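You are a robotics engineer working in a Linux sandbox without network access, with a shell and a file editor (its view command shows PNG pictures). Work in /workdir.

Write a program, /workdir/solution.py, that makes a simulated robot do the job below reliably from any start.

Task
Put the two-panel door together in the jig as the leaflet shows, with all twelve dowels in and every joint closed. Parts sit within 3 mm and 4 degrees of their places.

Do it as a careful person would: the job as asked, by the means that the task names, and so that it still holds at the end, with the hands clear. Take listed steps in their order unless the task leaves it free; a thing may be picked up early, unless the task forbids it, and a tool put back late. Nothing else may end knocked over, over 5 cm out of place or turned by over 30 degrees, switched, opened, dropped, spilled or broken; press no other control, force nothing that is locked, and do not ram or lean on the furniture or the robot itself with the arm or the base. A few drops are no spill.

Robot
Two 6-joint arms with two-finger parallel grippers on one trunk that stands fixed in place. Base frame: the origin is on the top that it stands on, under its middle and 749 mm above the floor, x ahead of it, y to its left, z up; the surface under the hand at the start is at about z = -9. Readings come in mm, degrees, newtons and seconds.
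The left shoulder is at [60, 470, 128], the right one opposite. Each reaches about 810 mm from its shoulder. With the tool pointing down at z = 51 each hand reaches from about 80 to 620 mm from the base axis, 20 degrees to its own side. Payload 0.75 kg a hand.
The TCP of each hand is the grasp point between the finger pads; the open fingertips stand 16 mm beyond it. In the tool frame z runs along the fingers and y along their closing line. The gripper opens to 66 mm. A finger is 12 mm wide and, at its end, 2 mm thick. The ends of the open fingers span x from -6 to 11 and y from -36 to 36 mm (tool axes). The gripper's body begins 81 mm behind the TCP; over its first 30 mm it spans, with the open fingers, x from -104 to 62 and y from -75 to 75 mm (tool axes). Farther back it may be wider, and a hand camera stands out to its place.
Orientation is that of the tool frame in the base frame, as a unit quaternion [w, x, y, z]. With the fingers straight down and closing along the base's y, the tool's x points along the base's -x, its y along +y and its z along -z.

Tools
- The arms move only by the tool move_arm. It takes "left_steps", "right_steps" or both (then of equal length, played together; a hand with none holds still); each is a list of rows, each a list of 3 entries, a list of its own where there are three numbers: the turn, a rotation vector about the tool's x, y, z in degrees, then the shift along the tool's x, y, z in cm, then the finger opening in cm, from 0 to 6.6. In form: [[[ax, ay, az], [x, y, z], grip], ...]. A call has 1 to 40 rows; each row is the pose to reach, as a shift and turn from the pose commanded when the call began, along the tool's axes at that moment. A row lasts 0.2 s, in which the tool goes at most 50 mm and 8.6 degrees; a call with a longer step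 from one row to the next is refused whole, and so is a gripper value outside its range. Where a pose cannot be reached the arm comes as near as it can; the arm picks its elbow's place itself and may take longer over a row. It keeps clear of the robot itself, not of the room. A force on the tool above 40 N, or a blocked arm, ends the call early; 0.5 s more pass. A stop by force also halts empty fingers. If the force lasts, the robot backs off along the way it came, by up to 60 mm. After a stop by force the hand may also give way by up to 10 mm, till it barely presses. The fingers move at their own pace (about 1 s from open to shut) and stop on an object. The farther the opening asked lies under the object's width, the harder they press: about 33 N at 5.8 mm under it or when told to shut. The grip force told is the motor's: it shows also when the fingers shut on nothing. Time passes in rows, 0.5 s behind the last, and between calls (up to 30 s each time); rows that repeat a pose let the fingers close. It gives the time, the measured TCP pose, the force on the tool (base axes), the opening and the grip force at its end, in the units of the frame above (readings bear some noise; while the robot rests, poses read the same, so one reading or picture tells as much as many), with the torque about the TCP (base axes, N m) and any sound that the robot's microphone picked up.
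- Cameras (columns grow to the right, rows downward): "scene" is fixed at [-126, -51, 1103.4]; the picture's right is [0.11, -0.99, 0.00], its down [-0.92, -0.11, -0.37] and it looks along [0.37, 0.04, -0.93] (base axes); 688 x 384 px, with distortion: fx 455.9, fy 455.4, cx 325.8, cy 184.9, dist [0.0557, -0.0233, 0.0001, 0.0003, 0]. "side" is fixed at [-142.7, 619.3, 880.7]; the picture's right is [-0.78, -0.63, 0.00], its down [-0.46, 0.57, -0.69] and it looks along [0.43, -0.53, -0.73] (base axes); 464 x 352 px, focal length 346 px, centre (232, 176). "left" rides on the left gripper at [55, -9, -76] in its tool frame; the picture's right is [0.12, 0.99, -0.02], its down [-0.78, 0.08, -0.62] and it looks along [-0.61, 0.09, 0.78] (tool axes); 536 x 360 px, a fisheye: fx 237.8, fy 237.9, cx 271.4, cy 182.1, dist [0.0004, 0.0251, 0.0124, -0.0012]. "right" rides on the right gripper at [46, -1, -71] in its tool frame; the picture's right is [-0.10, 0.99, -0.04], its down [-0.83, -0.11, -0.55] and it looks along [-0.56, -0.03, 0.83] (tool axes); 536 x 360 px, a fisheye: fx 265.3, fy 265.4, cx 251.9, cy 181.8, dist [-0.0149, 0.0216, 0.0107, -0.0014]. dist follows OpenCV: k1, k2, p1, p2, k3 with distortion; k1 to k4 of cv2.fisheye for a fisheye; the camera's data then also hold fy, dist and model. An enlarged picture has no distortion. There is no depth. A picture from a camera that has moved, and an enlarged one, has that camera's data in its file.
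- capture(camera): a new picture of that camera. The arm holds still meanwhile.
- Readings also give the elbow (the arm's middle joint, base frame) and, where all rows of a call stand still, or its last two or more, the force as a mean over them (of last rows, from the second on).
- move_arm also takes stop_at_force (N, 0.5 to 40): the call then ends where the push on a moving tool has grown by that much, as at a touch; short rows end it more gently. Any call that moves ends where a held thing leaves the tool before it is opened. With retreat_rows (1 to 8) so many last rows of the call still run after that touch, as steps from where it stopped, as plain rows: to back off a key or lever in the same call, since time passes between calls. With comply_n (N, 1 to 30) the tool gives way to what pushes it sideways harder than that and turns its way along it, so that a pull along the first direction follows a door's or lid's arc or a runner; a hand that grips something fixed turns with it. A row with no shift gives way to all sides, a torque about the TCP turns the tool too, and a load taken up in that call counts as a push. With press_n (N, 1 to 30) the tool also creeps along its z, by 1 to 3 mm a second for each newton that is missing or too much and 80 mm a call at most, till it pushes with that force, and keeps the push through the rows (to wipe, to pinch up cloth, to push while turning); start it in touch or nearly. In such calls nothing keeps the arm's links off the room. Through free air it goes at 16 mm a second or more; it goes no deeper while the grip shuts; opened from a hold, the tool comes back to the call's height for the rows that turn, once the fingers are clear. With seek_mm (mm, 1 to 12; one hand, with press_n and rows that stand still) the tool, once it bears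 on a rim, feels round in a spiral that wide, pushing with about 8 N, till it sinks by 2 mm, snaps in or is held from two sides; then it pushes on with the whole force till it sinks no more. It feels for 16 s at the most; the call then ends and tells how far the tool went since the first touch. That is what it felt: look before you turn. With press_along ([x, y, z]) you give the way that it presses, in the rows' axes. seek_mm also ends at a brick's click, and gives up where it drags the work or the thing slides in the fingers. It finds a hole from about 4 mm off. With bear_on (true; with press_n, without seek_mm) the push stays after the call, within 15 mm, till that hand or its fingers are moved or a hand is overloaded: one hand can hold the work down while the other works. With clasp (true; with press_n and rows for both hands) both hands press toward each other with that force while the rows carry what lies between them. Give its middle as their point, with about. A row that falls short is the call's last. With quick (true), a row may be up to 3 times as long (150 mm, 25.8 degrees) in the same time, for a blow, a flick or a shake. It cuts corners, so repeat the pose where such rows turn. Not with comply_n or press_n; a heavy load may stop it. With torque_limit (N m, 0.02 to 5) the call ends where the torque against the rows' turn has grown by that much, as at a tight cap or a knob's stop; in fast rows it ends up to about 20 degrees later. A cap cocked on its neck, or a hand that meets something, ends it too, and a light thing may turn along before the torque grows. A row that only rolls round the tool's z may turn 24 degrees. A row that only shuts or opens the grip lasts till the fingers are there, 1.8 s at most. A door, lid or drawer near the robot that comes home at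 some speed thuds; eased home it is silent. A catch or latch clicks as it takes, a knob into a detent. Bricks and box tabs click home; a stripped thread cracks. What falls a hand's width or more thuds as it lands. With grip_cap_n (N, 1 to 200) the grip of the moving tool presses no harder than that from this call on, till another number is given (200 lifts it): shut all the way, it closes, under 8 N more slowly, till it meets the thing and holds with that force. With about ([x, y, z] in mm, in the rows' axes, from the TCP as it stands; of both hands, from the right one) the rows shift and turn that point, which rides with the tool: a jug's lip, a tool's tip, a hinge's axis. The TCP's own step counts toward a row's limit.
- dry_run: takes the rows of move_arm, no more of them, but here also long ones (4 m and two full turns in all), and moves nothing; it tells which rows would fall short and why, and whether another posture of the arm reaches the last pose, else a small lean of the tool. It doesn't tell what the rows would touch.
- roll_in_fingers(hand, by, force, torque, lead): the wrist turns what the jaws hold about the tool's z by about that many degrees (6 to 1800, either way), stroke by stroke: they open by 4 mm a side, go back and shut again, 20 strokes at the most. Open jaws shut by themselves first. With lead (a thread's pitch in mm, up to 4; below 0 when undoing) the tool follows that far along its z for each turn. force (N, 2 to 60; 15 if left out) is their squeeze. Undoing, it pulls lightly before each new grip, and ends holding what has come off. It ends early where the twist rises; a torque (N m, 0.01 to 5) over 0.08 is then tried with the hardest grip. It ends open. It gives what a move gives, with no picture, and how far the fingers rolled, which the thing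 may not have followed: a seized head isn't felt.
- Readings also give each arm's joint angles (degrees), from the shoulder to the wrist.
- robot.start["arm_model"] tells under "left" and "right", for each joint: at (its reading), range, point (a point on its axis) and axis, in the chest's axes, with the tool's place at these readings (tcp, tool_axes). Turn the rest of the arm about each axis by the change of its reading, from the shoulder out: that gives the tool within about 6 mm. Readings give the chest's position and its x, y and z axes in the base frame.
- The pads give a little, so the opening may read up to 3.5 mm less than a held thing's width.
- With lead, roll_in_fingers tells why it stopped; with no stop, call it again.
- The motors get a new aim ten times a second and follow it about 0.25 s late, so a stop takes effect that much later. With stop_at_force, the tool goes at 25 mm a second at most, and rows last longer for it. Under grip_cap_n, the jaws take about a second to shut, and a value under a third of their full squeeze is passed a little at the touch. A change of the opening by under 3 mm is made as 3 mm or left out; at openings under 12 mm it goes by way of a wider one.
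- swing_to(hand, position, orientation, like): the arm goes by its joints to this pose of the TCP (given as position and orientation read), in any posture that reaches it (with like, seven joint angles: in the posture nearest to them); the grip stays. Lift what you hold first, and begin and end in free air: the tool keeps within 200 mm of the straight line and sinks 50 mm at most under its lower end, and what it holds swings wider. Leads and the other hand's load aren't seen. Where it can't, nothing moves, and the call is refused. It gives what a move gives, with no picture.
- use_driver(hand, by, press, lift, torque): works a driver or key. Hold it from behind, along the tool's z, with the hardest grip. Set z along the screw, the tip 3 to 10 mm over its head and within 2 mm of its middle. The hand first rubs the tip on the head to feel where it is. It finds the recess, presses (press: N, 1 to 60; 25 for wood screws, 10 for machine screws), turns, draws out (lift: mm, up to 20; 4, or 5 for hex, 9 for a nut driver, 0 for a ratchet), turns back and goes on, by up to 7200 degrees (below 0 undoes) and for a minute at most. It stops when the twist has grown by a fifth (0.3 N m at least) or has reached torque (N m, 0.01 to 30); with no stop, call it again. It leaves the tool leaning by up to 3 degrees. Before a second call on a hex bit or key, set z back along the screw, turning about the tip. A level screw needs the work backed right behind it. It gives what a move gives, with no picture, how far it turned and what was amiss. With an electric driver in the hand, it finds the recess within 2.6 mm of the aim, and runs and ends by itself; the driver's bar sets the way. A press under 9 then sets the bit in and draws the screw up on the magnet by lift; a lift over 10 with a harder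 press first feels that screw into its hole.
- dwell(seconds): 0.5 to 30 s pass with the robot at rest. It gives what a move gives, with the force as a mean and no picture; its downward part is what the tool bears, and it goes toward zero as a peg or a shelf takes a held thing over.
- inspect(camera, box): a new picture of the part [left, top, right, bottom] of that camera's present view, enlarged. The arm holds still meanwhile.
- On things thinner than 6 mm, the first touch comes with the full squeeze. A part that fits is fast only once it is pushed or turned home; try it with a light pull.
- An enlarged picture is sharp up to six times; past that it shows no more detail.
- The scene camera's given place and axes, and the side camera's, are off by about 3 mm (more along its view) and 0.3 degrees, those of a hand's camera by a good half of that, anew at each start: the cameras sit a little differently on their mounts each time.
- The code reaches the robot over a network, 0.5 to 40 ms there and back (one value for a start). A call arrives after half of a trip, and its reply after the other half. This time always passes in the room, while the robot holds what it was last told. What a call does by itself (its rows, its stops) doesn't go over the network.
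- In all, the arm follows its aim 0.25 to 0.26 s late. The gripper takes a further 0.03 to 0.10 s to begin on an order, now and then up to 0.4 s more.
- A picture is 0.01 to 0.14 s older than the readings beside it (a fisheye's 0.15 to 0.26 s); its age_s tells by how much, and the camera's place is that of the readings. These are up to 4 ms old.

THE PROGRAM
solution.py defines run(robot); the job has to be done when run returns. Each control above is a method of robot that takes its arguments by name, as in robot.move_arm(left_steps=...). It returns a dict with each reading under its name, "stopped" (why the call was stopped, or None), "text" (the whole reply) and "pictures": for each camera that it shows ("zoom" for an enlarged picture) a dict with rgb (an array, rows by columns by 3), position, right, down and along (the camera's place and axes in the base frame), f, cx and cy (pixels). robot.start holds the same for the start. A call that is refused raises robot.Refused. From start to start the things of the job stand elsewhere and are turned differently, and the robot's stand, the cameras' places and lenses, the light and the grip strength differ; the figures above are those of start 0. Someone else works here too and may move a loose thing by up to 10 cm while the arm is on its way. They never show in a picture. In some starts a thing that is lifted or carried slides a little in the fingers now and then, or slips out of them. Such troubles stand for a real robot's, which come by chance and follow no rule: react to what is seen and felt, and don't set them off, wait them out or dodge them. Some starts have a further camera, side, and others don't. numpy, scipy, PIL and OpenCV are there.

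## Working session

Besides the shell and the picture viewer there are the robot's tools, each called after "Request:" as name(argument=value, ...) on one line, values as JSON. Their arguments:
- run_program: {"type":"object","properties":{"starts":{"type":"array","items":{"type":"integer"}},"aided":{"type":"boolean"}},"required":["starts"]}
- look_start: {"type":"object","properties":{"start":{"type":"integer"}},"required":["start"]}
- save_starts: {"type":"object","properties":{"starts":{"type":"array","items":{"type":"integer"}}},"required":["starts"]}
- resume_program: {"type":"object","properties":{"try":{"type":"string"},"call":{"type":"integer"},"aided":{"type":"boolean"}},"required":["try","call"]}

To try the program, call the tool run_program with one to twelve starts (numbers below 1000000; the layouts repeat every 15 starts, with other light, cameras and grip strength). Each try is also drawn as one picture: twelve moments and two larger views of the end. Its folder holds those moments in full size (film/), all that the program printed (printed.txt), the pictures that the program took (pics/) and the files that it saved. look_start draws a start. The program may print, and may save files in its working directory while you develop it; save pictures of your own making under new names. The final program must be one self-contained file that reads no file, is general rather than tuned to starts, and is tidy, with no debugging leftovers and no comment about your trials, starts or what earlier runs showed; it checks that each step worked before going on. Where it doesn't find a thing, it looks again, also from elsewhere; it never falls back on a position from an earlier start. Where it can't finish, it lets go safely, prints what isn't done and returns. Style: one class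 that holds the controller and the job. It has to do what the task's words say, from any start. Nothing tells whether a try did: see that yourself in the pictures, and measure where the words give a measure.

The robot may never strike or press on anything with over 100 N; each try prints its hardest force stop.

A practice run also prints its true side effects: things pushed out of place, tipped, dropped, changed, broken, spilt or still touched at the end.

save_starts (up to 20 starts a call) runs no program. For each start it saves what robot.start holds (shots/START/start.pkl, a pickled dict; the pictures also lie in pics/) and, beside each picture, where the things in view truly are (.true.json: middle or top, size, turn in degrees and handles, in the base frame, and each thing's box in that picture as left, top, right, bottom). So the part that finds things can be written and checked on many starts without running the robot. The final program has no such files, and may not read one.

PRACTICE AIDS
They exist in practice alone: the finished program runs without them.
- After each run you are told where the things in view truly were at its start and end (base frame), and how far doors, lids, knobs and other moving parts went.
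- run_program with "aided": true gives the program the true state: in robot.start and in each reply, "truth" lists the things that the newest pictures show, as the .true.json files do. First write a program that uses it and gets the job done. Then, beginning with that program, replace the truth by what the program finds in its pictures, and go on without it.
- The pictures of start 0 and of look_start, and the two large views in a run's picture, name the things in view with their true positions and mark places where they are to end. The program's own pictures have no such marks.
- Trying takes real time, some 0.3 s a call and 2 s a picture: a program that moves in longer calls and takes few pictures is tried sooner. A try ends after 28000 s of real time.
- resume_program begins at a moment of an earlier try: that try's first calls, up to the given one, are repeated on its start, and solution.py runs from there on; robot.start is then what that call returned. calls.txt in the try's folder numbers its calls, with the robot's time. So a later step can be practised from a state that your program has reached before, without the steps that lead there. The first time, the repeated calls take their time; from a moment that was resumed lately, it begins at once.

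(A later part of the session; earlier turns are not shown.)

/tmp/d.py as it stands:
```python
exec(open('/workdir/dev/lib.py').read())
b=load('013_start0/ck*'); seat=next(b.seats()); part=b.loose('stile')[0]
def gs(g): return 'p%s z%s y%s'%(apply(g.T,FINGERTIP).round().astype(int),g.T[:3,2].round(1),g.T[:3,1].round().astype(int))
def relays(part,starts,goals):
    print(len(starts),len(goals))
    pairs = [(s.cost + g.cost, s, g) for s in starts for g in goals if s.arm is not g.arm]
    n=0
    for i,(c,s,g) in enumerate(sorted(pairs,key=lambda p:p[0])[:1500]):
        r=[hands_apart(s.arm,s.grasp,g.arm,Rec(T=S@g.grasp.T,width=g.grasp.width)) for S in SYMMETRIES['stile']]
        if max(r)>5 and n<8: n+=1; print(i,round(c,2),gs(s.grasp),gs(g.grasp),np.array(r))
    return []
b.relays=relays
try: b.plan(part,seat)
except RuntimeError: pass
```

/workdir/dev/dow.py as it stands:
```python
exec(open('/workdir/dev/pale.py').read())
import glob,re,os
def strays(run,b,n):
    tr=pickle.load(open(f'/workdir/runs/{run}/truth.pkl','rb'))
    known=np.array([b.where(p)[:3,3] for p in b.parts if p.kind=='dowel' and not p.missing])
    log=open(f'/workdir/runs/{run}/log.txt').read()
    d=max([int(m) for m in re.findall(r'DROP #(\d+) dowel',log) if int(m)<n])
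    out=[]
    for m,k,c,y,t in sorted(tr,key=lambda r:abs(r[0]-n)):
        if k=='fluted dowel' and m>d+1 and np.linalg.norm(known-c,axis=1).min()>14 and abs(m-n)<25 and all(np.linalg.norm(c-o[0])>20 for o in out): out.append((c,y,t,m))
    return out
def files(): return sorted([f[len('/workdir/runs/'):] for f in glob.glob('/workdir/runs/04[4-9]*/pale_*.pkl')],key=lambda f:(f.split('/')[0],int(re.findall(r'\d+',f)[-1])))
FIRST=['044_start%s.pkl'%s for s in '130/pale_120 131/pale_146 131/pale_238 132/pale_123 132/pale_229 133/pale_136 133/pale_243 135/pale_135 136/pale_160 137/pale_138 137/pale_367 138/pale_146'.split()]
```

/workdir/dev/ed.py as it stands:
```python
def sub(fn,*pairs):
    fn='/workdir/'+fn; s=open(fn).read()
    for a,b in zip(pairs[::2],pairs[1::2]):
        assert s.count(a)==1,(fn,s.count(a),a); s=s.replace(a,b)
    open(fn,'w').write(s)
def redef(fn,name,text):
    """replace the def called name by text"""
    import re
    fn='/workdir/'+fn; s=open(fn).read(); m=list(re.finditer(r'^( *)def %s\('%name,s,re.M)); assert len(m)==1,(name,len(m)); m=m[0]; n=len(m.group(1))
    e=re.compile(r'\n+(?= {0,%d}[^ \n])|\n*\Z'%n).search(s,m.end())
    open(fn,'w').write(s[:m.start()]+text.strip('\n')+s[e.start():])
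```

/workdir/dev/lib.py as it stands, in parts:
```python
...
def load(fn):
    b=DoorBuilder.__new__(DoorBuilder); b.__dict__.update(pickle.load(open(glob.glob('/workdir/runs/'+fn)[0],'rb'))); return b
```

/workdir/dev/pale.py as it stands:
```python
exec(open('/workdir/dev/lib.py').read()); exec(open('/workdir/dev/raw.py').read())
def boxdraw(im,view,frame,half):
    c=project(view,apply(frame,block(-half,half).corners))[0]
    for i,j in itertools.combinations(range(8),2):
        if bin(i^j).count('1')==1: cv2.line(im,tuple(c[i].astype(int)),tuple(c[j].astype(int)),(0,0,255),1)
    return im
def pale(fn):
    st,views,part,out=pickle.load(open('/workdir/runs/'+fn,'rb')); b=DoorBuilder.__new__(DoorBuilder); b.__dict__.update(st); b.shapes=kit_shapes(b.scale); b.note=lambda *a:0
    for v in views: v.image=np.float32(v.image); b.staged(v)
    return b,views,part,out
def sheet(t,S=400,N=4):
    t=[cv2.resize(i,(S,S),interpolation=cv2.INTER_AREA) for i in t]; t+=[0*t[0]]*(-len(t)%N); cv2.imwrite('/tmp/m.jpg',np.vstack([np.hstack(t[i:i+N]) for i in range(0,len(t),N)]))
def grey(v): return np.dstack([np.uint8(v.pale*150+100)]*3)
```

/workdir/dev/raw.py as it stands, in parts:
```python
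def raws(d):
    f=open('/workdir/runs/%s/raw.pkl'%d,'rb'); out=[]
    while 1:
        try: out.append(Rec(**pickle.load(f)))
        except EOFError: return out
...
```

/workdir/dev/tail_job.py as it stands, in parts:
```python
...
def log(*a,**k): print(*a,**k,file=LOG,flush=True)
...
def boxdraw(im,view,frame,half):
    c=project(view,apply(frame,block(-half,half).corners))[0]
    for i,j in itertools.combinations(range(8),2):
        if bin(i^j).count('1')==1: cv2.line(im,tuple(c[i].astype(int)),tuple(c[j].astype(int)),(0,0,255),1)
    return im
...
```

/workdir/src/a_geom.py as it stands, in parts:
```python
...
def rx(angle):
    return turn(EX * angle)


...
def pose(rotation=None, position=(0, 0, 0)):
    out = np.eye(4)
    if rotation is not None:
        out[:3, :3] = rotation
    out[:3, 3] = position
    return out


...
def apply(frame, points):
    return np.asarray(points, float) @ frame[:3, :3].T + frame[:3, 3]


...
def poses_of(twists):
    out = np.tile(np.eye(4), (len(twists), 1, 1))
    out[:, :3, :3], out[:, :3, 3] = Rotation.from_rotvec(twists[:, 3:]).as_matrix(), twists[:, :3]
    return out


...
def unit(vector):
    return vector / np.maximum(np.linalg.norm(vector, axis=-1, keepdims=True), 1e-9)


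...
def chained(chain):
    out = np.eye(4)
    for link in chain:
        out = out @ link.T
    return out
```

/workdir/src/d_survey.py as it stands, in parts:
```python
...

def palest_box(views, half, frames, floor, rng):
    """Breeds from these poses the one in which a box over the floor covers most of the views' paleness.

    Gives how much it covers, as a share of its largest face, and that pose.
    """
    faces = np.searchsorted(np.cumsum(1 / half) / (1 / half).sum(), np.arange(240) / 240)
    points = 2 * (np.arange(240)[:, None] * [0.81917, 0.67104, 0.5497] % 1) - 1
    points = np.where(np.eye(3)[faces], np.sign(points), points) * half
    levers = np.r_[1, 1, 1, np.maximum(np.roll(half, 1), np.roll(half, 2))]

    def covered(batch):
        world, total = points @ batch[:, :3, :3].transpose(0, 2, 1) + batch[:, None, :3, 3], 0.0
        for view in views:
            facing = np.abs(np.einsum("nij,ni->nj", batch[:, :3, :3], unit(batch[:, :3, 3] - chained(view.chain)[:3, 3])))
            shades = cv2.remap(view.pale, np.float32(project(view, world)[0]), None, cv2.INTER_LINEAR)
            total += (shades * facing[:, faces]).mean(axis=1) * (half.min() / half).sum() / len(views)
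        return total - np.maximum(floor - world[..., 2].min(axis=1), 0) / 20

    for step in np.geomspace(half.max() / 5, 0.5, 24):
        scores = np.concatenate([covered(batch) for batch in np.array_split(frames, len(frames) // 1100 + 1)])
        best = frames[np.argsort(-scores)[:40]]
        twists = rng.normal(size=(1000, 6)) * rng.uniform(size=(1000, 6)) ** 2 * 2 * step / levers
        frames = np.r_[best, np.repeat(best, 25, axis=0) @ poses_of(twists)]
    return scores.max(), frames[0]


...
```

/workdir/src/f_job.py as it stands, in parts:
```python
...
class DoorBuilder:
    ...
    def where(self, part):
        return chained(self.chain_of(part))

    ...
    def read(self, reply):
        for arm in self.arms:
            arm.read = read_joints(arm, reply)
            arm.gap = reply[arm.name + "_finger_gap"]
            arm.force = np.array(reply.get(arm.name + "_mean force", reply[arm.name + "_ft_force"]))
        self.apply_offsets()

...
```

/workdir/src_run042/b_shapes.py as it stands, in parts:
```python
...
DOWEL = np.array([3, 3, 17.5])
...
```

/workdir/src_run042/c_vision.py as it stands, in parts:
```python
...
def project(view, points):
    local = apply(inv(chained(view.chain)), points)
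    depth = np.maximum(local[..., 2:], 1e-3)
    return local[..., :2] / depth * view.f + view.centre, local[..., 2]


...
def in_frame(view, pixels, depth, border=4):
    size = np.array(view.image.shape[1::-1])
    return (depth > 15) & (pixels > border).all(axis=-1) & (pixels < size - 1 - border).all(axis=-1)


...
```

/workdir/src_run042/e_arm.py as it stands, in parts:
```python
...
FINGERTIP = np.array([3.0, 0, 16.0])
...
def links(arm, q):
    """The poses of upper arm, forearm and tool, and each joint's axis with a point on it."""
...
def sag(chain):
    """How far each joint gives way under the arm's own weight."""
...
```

View /tmp/m.jpg

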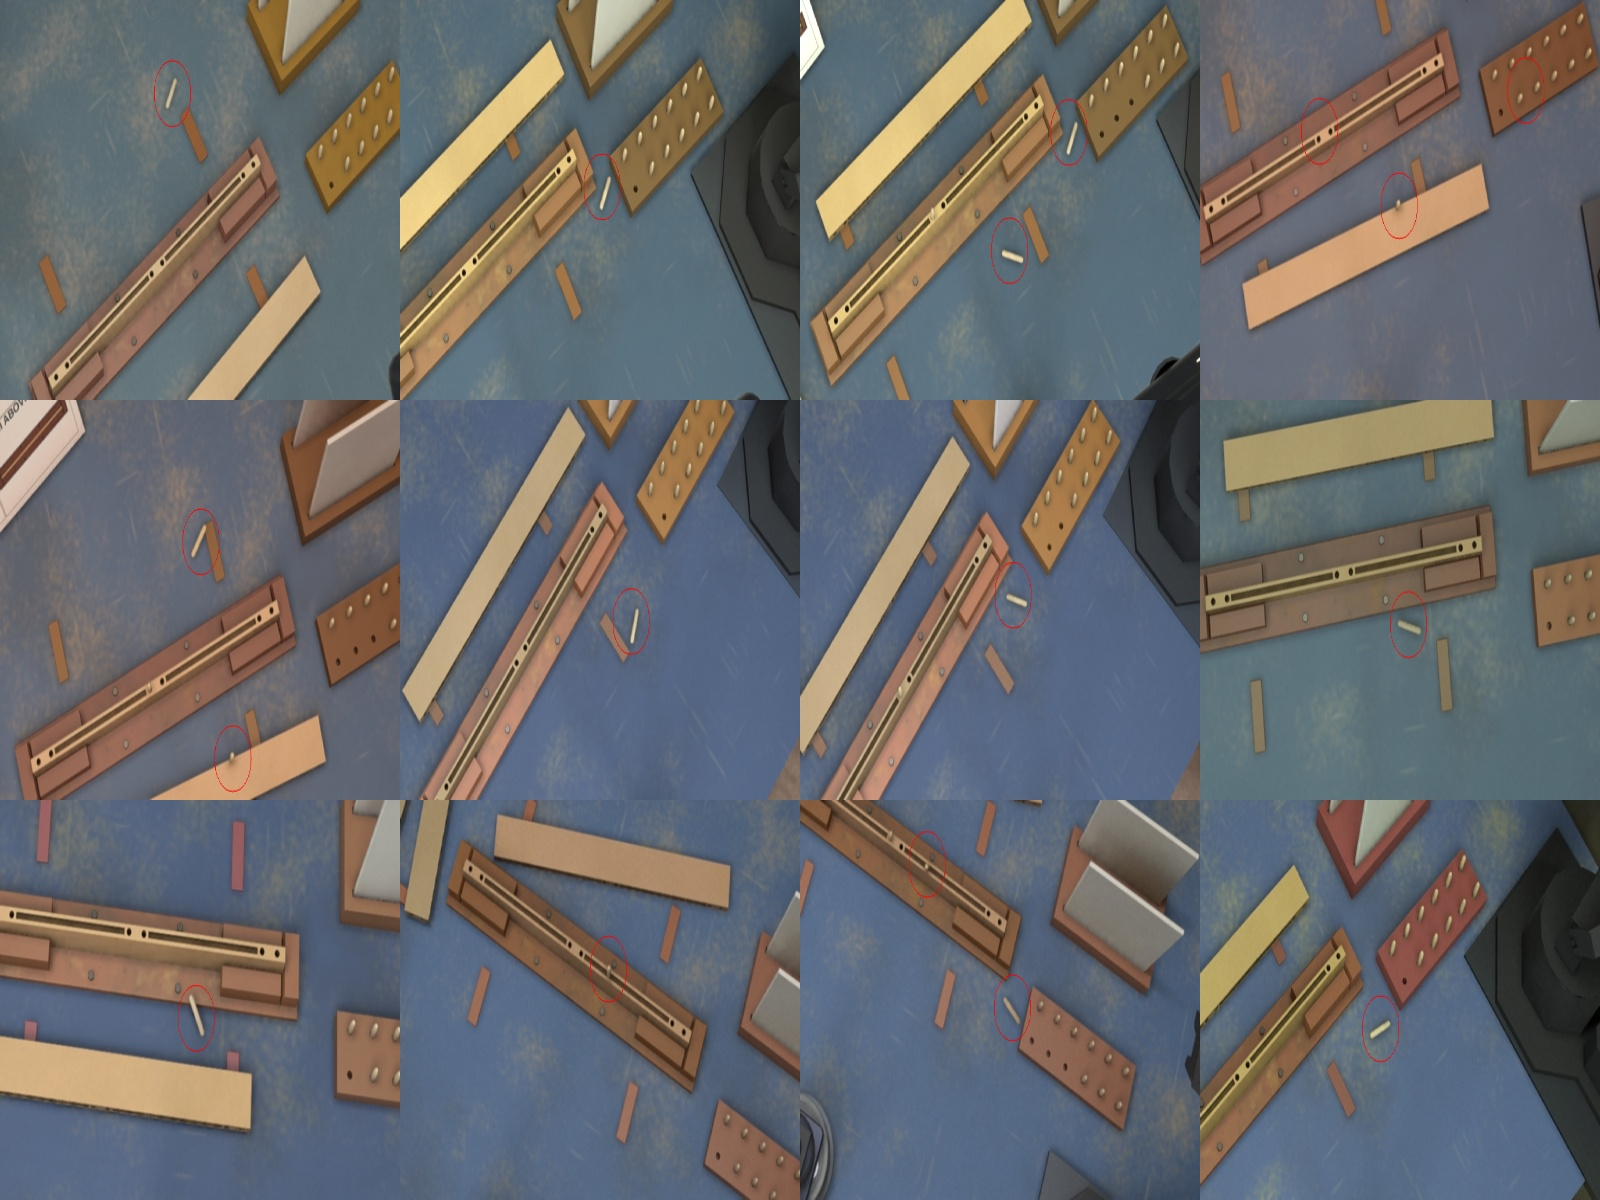

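```bash
cd /workdir && cat dev/ed.py dev/lib.py; grep -n "def distances" -A12 src/e_arm.py; grep -n "def boxed" -A14 src/e_arm.py; grep -n "def clearances" -A32 src/e_arm.py; grep -n "^FINGERTIP\|^PAD\|^HAND\|^WIDE" src/e_arm.py; grep -n "def hand_of" -B32 -A5 src/e_arm.py
```

```text
def sub(fn,*pairs):
    fn='/workdir/'+fn; s=open(fn).read()
    for a,b in zip(pairs[::2],pairs[1::2]):
        assert s.count(a)==1,(fn,s.count(a),a); s=s.replace(a,b)
    open(fn,'w').write(s)
def redef(fn,name,text):
    """replace the def called name by text"""
    import re
    fn='/workdir/'+fn; s=open(fn).read(); m=list(re.finditer(r'^( *)def %s\('%name,s,re.M)); assert len(m)==1,(name,len(m)); m=m[0]; n=len(m.group(1))
    e=re.compile(r'\n+(?= {0,%d}[^ \n])|\n*\Z'%n).search(s,m.end())
    open(fn,'w').write(s[:m.start()]+text.strip('\n')+s[e.start():])
import glob,pickle,time,sys,os
_src=''.join(open(_f).read() for _f in sorted(glob.glob('/workdir/src/[a-y]*.py'))+['/workdir/dev/tail_common.py'])
open('/tmp/all_%d.py'%os.getpid(),'w').write(_src); exec(compile(_src,'/tmp/all_%d.py'%os.getpid(),'exec'))
def load(fn):
    b=DoorBuilder.__new__(DoorBuilder); b.__dict__.update(pickle.load(open(glob.glob('/workdir/runs/'+fn)[0],'rb'))); return b
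148:def distances(points, boxes):
149-    """About how far each box (row) is from each point (column); below zero inside."""
150-    local = boxes.backs @ np.c_[points, np.ones(len(points))].astype(np.float32).T
151-    np.abs(local, out=local)
152-    local -= boxes.halves
153-    return local.reshape(3, -1, len(points)).max(axis=0)
154-
155-
156-def clearances(arm, q, gap, boxes, load=None):
157-    """The distances of an arm, with the points that it carries, from each box, from itself and from its waist axis."""
158-    chain, hand = links(arm, q), hand_of(arm, gap)
159-    ahead, pads = hand.points, hand.pads
160-    if load is not None:
138:def boxed(bodies, frail=()):
139-    """The boxes round the solids of (shape, pose) pairs. Distances from frail bodies count half."""
140-    pieces = [(piece, inv(frame), weight) for group, weight in ((bodies, 1), (frail, 0.5))
141-              for shape, frame in group for piece in shape.solids]
142-    backs = [weight * shift(*-piece.middle) @ back for piece, back, weight in pieces]
143-    halves = [weight * piece.half for piece, _, weight in pieces]
144-    return Rec(backs=np.array(backs, np.float32)[:, :3].transpose(1, 0, 2).reshape(-1, 4),
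145-               halves=np.array(halves, np.float32).T.reshape(-1, 1))
146-
147-
148-def distances(points, boxes):
149-    """About how far each box (row) is from each point (column); below zero inside."""
150-    local = boxes.backs @ np.c_[points, np.ones(len(points))].astype(np.float32).T
151-    np.abs(local, out=local)
152-    local -= boxes.halves
156:def clearances(arm, q, gap, boxes, load=None):
157-    """The distances of an arm, with the points that it carries, from each box, from itself and from its waist axis."""
158-    chain, hand = links(arm, q), hand_of(arm, gap)
159-    ahead, pads = hand.points, hand.pads
160-    if load is not None:
161-        ahead, pads = np.r_[ahead, load], np.r_[pads, np.zeros(len(load))]
162-    points = apply(chain.tool, ahead)
163-    limbs = np.r_[apply(chain.fore, FORE_POINTS), apply(chain.upper, UPPER_POINTS[UPPER_POINTS[:, 2] > 200])]
164-    itself = boxed([(UPPER_SHAPE, chain.upper), (FORE_SHAPE, chain.fore)])
165-    pads = np.r_[pads, np.full(len(limbs), 5)].astype(np.float32)
166-    return np.r_[(distances(np.r_[points, limbs], boxes) - pads).min(axis=1),
167-                 distances(points[ahead[:, 2] > -134], itself).min() + 10,
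168-                 (chain.points[3] - chain.points[0]) @ np.cross(chain.axes[1], EZ) - 30]
169-
170-
171-def clearance(arm, q, gap, boxes, load=None):
172-    return clearances(arm, q, gap, boxes, load).min()
173-
174-
175-def reach_of(start, end):
176-    return float(np.linalg.norm((end - start) * LEVERS))
177-
178-
179-def find_path(start, goal, rooms, rng, wanted):
180-    """Joint waypoints from start to goal that keep all of rooms(q) at wanted, but for near their ends; or None."""
181-    ends = [(end, np.minimum(rooms(end), max(rooms(end).min(), wanted / 2)) - 2) for end in (start, goal)]
182-
183-    def advance(here, there):
184-        length, gone, last = max(reach_of(here, there), 1e-6), 0.0, here
185-        while True:
186-            q = here + (there - here) * min(gone / length, 1)
187-            needed = np.minimum(*[least + 0.06 * reach_of(q, end) for end, least in ends])
188-            spare = (rooms(q) - np.minimum(needed, wanted)).min()
10:FINGERTIP = np.array([3.0, 0, 16.0])
11:PAD = np.array([3.0, 0, 11.0])
12:WIDE_OPEN = 66.0
91-
92-# ---------------------------------------------------------------- keeping clear
93-
94-def skin(body, pitch):
95-    """Points all over a solid with eight corners."""
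96-    cube = body.corners.reshape(2, 2, 2, 3)
97-    counts = [int(np.linalg.norm(np.diff(cube, axis=axis), axis=-1).max() / pitch) + 2 for axis in range(3)]
98-    grid = np.array(list(itertools.product(*[np.linspace(0, 1, count) for count in counts])))
99-    grid = grid[((grid == 0) | (grid == 1)).any(axis=1)]
100-    shares = np.stack([1 - grid, grid], axis=2)
101-    return np.einsum("ni,nj,nk,ijkc->nc", shares[:, 0], shares[:, 1], shares[:, 2], cube)
102-
103-
104-@functools.lru_cache(maxsize=None)
105-def hand_shape(gap, camera):
106-    """The fingers and the gripper's body, with points on them and the room that each point needs."""
107-    sections = [(16.5, -2.5, 8.5, 0, 2.5), (8, -5, 11.5, 0, 8), (-2, -9, 15, 0, 14), (-15, -15, 19, 1, 20),
108-                (-42, -28, 29, 4, 29), (-72, -22, 24, 6, 29)]
109-    fingers = [solid([(x, side * (gap / 2 + y), z) for z, *cut in pair for x in cut[:2] for y in cut[2:]])
110-               for side in (-1, 1) for pair in zip(sections, sections[1:])]
111-    body = [block((-22, -75, -97), (24, 75, -70)), block((-42, -24, -135), (30, 24, -85)),
112-            block((-75, -20, -136), (-42, 20, -110)), block((-114, -26, -138), (-72, 26, -96)),
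113-            block(np.array(camera) + (-7, -9, -22), np.array(camera) + (17, 9, -1)),
114-            block((-33, -33, -220), (33, 33, -135))]
115-    shape = make_shape(fingers + body)
116-    skins = [skin(piece, min(9 - piece.middle[2] / 6, 24)) for piece in shape.solids]
117-    shape.points = np.concatenate(skins)
118-    shape.pads = np.repeat([0] * len(fingers) + [6] * len(body), [len(points) for points in skins])
119-    shape.fingers = make_shape(fingers + body[:1])
120-    return shape
121-
122-
123:def hand_of(arm, gap):
124-    return hand_shape(int(round(gap)), tuple(arm.camera[:3, 3].round()))
125-
126-
127-UPPER_SHAPE = make_shape([block((-75, -40, 40), (25, 40, 330))])
128-FORE_SHAPE = make_shape([block((-30, -52, -25), (30, 52, 70)), block((-28, -28, 70), (28, 28, 262))])
```

```bash
cd /workdir && cp -r src /tmp/src_ctx7 && cat > /tmp/e.py <<'E'
exec(open('/workdir/dev/ed.py').read())
redef('src/d_survey.py','palest_box','''
def box_cover(view, half, frames):
    """For poses of a box: how much of a view's paleness it covers, as a share of its largest face."""
    faces = np.searchsorted(np.cumsum(1 / half) / (1 / half).sum(), np.arange(240) / 240)
    points = 2 * (np.arange(240)[:, None] * [0.81917, 0.67104, 0.5497] % 1) - 1
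    points = np.where(np.eye(3)[faces], np.sign(points), points) * half
    pixels = project(view, points @ frames[:, :3, :3].transpose(0, 2, 1) + frames[:, None, :3, 3])[0]
    facing = np.abs(np.einsum("nij,ni->nj", frames[:, :3, :3], unit(frames[:, :3, 3] - chained(view.chain)[:3, 3])))
    return (shades(view, pixels) * facing[:, faces]).mean(axis=1) * (half.min() / half).sum()


def rod_contrast(view, half, frames):
    """For poses of a dowel: how much paler it shows than what lies on both its sides and beyond both its ends."""
    spine, depth = project(view, frames[:, None, :3, 3] + np.linspace(-0.85, 0.85, 7)[:, None] * half[2] * frames[:, None, :3, 2])
    along = unit(spine[:, -1:] - spine[:, :1]) * half[0] * view.f / np.maximum(depth[:, 3:4, None], 1)
    across = along[..., ::-1] * [1, -1]
    inner = np.mean([shades(view, spine + share * across) for share in (-0.5, 0, 0.5)], axis=0)
    sides = inner - np.maximum(shades(view, spine + 1.6 * across), shades(view, spine - 1.6 * across))
    ends = inner[:, ::6] - shades(view, spine[:, ::6] + along * [[-1.9], [1.9]])
    return np.exp(np.log(np.clip(2 * np.c_[sides, ends, ends], 0.02, 1)).mean(axis=1))


def breed(score, frames, half, rng):
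    """Improves on poses of a part of this half size by chance and choice. Gives the best score and its pose."""
    levers = np.r_[1, 1, 1, np.maximum(np.roll(half, 1), np.roll(half, 2))]
    for step in np.geomspace(half.max() / 5, 0.5, 24):
        scores = np.concatenate([score(batch) for batch in np.array_split(frames, len(frames) // 1100 + 1)])
        best = frames[np.argsort(-scores)[:40]]
        twists = rng.normal(size=(1000, 6)) * rng.uniform(size=(1000, 6)) ** 2 * 2 * step / levers
        frames = np.r_[best, np.repeat(best, 25, axis=0) @ poses_of(twists)]
    return scores.max(), frames[0]
''')
sub('src/d_survey.py','def box_cover(','''def shades(view, pixels):
    return cv2.remap(view.pale, np.float32(pixels), None, cv2.INTER_LINEAR)


def box_cover(''')
E
python3 /tmp/e.py; cat > /tmp/t4.py <<'E'
exec(open('/workdir/dev/dow.py').read())
rows={r[0]:r for r in pickle.load(open('/tmp/dow.pkl','rb'))}
t=[]
def slim(view,width):
    light=np.log(view.image[...,:2]+12).mean(axis=2)
    return light-light.max()-0.0, cv2.morphologyEx(light,cv2.MORPH_TOPHAT,cv2.getStructuringElement(cv2.MORPH_ELLIPSE,(int(width)|1,)*2))
for f in FIRST:
    b,views,part,out=pale(f); v=views[0]; im=np.uint8(v.image.clip(0,255))[...,::-1].copy(); half=DOWEL*b.scale
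    v.pale,hat=slim(v,11*v.f/1150)
    t0=time.time()
    tw_=b.rng.uniform(-1,1,(1500000,6))*[340,560,0,0,0,np.pi/2]+np.r_[310,0,b.table+half[1],0,0,0]
    px,d=project(v,tw_[:,:3]); k=in_frame(v,px,d); tw_,px=tw_[k],px[k].astype(int)
    tw_=tw_[np.argsort(-hat[px[:,1],px[:,0]])[:40000]]
    fr=poses_of(tw_)@pose(rx(np.pi/2)); res=[]
    for i in range(3):
        def score(F): return rod_contrast(v,half,F)*np.all([np.ones(len(F),bool)]+[np.linalg.norm(project(v,F[:,:3,3])[0]-project(v,r[1][:3,3])[0],axis=1)>20 for r in res],axis=0)
        res.append(breed(score,fr,half,b.rng)); boxdraw(im,v,res[-1][1],half+2); cv2.putText(im,str(i),tuple(project(v,res[-1][1][:3,3])[0].astype(int)+15),0,1,(255,255,255),2)
    print(f[9:],['%.2f/%d'%(r[0],min(np.linalg.norm(project(v,r[1][:3,3])[0]-project(v,c)[0]) for c,_,_ in rows[f][1])) for r in res],'%.1f'%(time.time()-t0))
    t.append(im)
sheet(t,400,4)
E
python3 /tmp/t4.py
```

```text
130/pale_120.pkl ['1.00/3', '0.74/206', '0.73/147'] 0.5
131/pale_146.pkl ['1.00/6', '1.00/82', '1.00/109'] 0.4
131/pale_238.pkl ['1.00/5', '1.00/7', '1.00/184'] 0.4
132/pale_123.pkl ['1.00/116', '0.78/156', '1.00/83'] 0.4
132/pale_229.pkl ['1.00/4', '1.00/119', '1.00/262'] 0.4
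133/pale_136.pkl ['1.00/6', '1.00/106', '0.85/288'] 0.4
133/pale_243.pkl ['1.00/7', '1.00/95', '1.00/81'] 0.4
135/pale_135.pkl ['0.99/2', '1.00/86', '1.00/283'] 0.4
136/pale_160.pkl ['0.97/2', '1.00/199', '0.67/289'] 0.4
137/pale_138.pkl ['0.77/98', '0.79/221', '1.00/199'] 0.4
137/pale_367.pkl ['0.97/2', '1.00/84', '0.67/30'] 0.4
138/pale_146.pkl ['1.00/0', '0.73/135', '1.00/201'] 0.4
```

View /tmp/m.jpg

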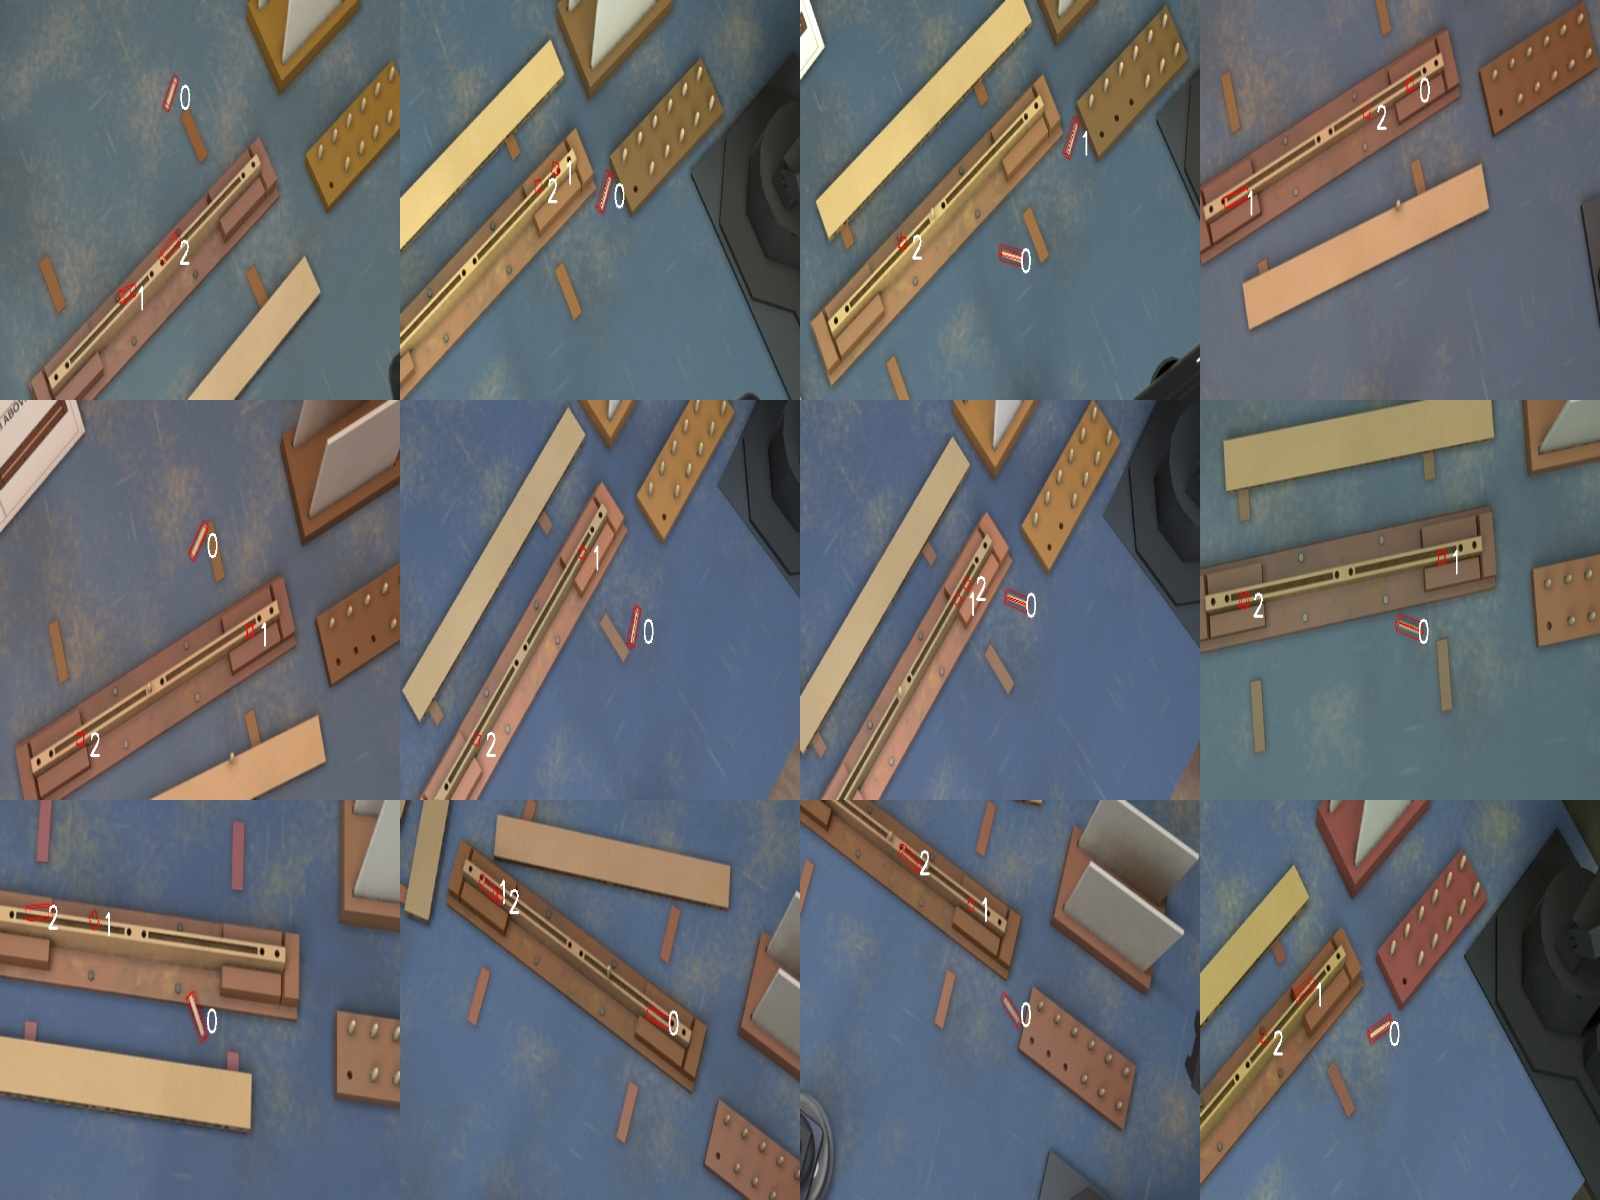

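```bash
cd /workdir && cat dev/raw.py; cat > /tmp/t5.py <<'E'
exec(open('/workdir/dev/pale.py').read())
for run,lo,hi in (('044_start133',157,166),('044_start133',266,290),('044_start137',425,440)):
    b=load(run+'/ck_4?.pkl')
    for r in raws(run):
        if lo<=r['n']<=hi and 'aims' in r:
            arm=b.left if r['arm']=='left' else b.right; T=links(arm,r['r']+r['off']).tool; A=links(arm,r['aims'][-1]+r['off']+sag(links(arm,r['r']))).tool
            print(r['n'],r['arm'][0],r['by'],apply(T,FINGERTIP).round(1),'aim %.1f'%apply(A,FINGERTIP)[2],T[:3,2].round(2),r['f'].round(),r['gap'],r['stop'] and r['stop'][:50])
    print('table',b.table)
E
python3 /tmp/t5.py; grep -a -E "#27[0-9]" runs/044_start133/printed.txt | cut -c1-300
```

```text
def raws(d):
    f=open('/workdir/runs/%s/raw.pkl'%d,'rb'); out=[]
    while 1:
        try: out.append(Rec(**pickle.load(f)))
        except EOFError: return out
def scat(sets,W=430,H=330,nc=3):
    t=[]
    for title,series in sets:
        im=np.full((H,W,3),255,np.uint8); A=np.concatenate([np.c_[x,y] for x,y in series]); lo,hi=np.percentile(A,0.2,axis=0),np.percentile(A,99.8,axis=0); lo,hi=lo-.05*(hi-lo),hi+.05*(hi-lo)
        P=lambda x,y:(int((x-lo[0])/(hi[0]-lo[0])*W),int(H-(y-lo[1])/(hi[1]-lo[1])*H))
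        cv2.line(im,P(lo[0],0),P(hi[0],0),(190,)*3); cv2.line(im,P(0,lo[1]),P(0,hi[1]),(190,)*3)
        for k,(x,y) in enumerate(series):
            c=[(0,0,220),(220,0,0),(0,150,0),(0,160,220),(180,0,180),(160,160,0),(0,0,0),(120,120,120)][k%8]
            for a,b_ in zip(x,y): cv2.circle(im,P(a,b_),1,c,-1)
        cv2.putText(im,'%s x %.2f..%.2f y %.2f..%.2f'%(title,lo[0],hi[0],lo[1],hi[1]),(3,13),0,.42,(0,0,0)); cv2.rectangle(im,(0,0),(W-1,H-1),(0,0,0)); t.append(im)
    t+=[0*t[0]]*(-len(t)%nc); cv2.imwrite('/tmp/m.png',np.vstack([np.hstack(t[i:i+nc]) for i in range(0,len(t),nc)]))
def one(x): return ' '.join(str(x).replace('[','[ ').replace(']',' ]').split()).replace('[ ','[').replace(' ]',']').replace('-0. ','0 ').replace('. ',' ')
   #275 stopped in row 1 (right hand): the force on the tool passed its limit at 53 N (the readings are from after the stop); the commanded pose is now the measured oneTraceback (most recent call last):
  File "/tmp/t5.py", line 5, in <module>
    if lo<=r['n']<=hi and 'aims' in r:
           ~^^^^^
TypeError: 'types.SimpleNamespace' object is not subscriptable
```

```bash
cd /workdir && sed -i 's/for r in raws(run):/for r in map(vars,raws(run)):/' /tmp/t5.py && python3 /tmp/t5.py | sed 's/  */ /g'
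```

```text
158 r ['follow', 'follow'] [ 178.6 -149.6 23.1] aim 18.9 [ 0.08 -0.21 -0.97] [-1. 2. 1.] 17.1 None
159 r ['follow', 'follow'] [ 180.1 -149.7 -0.4] aim -5.8 [ 0.09 -0.21 -0.97] [-0. 1. 2.] 17.1 None
160 r ['nudge', 'close_on'] [ 180. -149.6 -0.4] aim -6.2 [ 0.09 -0.21 -0.97] [0. 0. 2.] 17.1 None
161 r ['nudge', 'close_on'] [ 180. -149.8 -1.2] aim -6.6 [ 0.08 -0.21 -0.97] [1. 0. 4.] 17.1 None
162 r ['nudge', 'close_on'] [ 178.9 -150. -0.6] aim 0.6 [ 0.08 -0.21 -0.97] [ 2. 5. -2.] 17.1 None
163 r ['nudge', 'close_on'] [ 180.1 -150.6 -0.4] aim 0.5 [ 0.09 -0.21 -0.97] [ 2. 5. -2.] 17.1 None
164 r ['nudge', 'close_on'] [ 178.4 -150.9 -1.1] aim -6.3 [ 0.08 -0.21 -0.97] [1. 1. 2.] 17.1 None
165 r ['set_grip', 'close_on'] [ 177.8 -151.5 -1.2] aim -6.3 [ 0.08 -0.21 -0.97] [ 0. -1. 6.] 4.2 None
166 r ['follow', 'follow'] [ 177.7 -152.2 6. ] aim 12.3 [ 0.08 -0.21 -0.97] [-0. -1. -3.] 4.2 None
table -3.4327930380186826
266 r ['follow', 'follow'] [ 215.5 -201.1 1.9] aim -7.6 [ 0.65 0.32 -0.69] [-6. -8. 19.] 16.8 None
267 r ['nudge', 'close_on'] [ 215.6 -201.1 1.9] aim -9.6 [ 0.65 0.32 -0.69] [-6. -6. 20.] 16.8 None
268 r ['nudge', 'close_on'] [ 215.4 -201. 1.8] aim -11.1 [ 0.65 0.32 -0.69] [-11. -8. 27.] 17.4 None
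269 r ['nudge', 'close_on'] [ 215.5 -200.8 1.8] aim -12.0 [ 0.65 0.32 -0.69] [-9. -8. 22.] 17.4 None
270 r ['nudge', 'close_on'] [ 215.5 -200.9 1.8] aim -11.9 [ 0.65 0.32 -0.69] [-11. -12. 28.] 17.4 None
271 r ['nudge', 'close_on'] [ 215.5 -200.9 1.8] aim -11.9 [ 0.65 0.32 -0.69] [-11. -11. 27.] 17.4 None
272 r ['nudge', 'close_on'] [ 215.5 -200.9 1.8] aim -12.0 [ 0.65 0.32 -0.69] [-10. -11. 28.] 17.4 None
273 r ['nudge', 'close_on'] [ 215.4 -200.6 1.8] aim -12.1 [ 0.65 0.32 -0.69] [-12. -12. 32.] 18.0 None
274 r ['nudge', 'close_on'] [ 215.4 -200.7 1.8] aim -12.6 [ 0.65 0.32 -0.69] [-13. -11. 29.] 17.7 None
275 r ['set_grip', 'close_on'] [ 216. -200.8 2.2] aim -12.6 [ 0.65 0.32 -0.69] [-14. -12. 31.] 15.0 stopped in row 1 (right hand): the force on the to
276 r ['set_grip', 'free_hands'] [ 215.1 -200. 2.2] aim 2.2 [ 0.65 0.33 -0.69] [-2. 1. 1.] 27.0 None
277 r ['follow', 'follow'] [ 215. -202.8 30.7] aim 36.7 [ 0.65 0.32 -0.69] [-1. -1. -3.] 27.0 None
278 r ['set_grip', 'take'] [ 215.3 -201.5 31.9] aim 36.7 [ 0.65 0.33 -0.69] [-1. -0. -2.] 17.1 None
280 r ['follow', 'follow'] [ 212. -208. 37.9] aim 38.8 [-0. -0.01 -1. ] [-2. -4. 0.] 17.1 None
283 r ['follow', 'follow'] [ 213. -201.9 21.6] aim 17.2 [ 0.03 0.02 -1. ] [2. 1. 3.] 17.1 None
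284 r ['follow', 'follow'] [ 212.6 -202. -2.3] aim -8.1 [ 0.02 0.02 -1. ] [-1. -0. 7.] 17.1 None
285 r ['nudge', 'close_on'] [ 212.7 -202.2 -2.3] aim -8.6 [ 0.02 0.02 -1. ] [-1. 0. 8.] 16.5 None
286 r ['nudge', 'close_on'] [ 212.6 -202.1 -2.3] aim -9.2 [ 0.02 0.02 -1. ] [-1. 1. 9.] 16.5 None
287 r ['nudge', 'close_on'] [ 212.6 -202.1 -2.3] aim -9.8 [ 0.02 0.02 -1. ] [-2. 1. 12.] 16.8 None
288 r ['nudge', 'close_on'] [ 212.6 -202.1 -2.3] aim -10.3 [ 0.02 0.02 -1. ] [-2. 0. 12.] 16.8 None
289 r ['nudge', 'close_on'] [ 212.6 -202.1 -2.3] aim -10.9 [ 0.02 0.02 -1. ] [-2. 3. 13.] 16.8 None
290 r ['nudge', 'close_on'] [ 212.6 -202.1 -2.3] aim -11.4 [ 0.02 0.02 -1. ] [-2. 1. 14.] 16.8 None
table -3.4327930380186826
426 r ['follow', 'follow'] [ 263.3 -251.6 15.6] aim 11.3 [ 0.01 0.01 -1. ] [0. 1. 2.] 17.2 None
427 r ['follow', 'follow'] [ 262.2 -251.8 -9.4] aim -13.9 [ 0.01 0.02 -1. ] [-0. -1. 5.] 17.2 None
428 r ['nudge', 'close_on'] [ 262.1 -251.8 -9.4] aim -14.1 [ 0.01 0.01 -1. ] [0. 2. 7.] 17.2 None
429 r ['nudge', 'close_on'] [ 262.2 -251.8 -9.4] aim -14.3 [ 0.01 0.01 -1. ] [-0. 3. 7.] 17.2 None
430 r ['nudge', 'close_on'] [ 262.1 -251.7 -9.4] aim -14.5 [ 0.01 0.02 -1. ] [-1. 2. 5.] 17.2 None
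431 r ['set_grip', 'close_on'] [ 261. -253.1 -9.4] aim -14.5 [-0. 0.01 -1. ] [-1. 1. 7.] 4.6 None
432 r ['follow', 'follow'] [ 260.1 -253.9 -0.3] aim 3.6 [-0.01 0.01 -1. ] [-2. 0. -3.] 4.6 None
433 r ['follow', 'follow'] [ 260.5 -254.5 36.3] aim 40.9 [-0. 0.01 -1. ] [ 0. -1. -2.] 4.6 None
435 r ['follow', 'follow'] [299.4 -3.8 200.8] aim 201.1 [-0. 0.84 -0.55] [-3. -5. -1.] 4.6 None
436 l ['set_grip', 'hand_over'] [247.5 449.5 400. ] aim 399.0 [ 0.49 -0.06 -0.87] [1. 1. 4.] 17.2 None
437 l ['follow', 'follow'] [299.7 40.5 235.4] aim 228.8 [-0. -0.9 -0.45] [ 1. -0. 1.] 17.2 None
440 l ['follow', 'follow'] [299.6 29.3 226.8] aim 226.9 [-0. -0.89 -0.46] [-2. 4. -1.] 17.2 None
table -9.339046530117612
```

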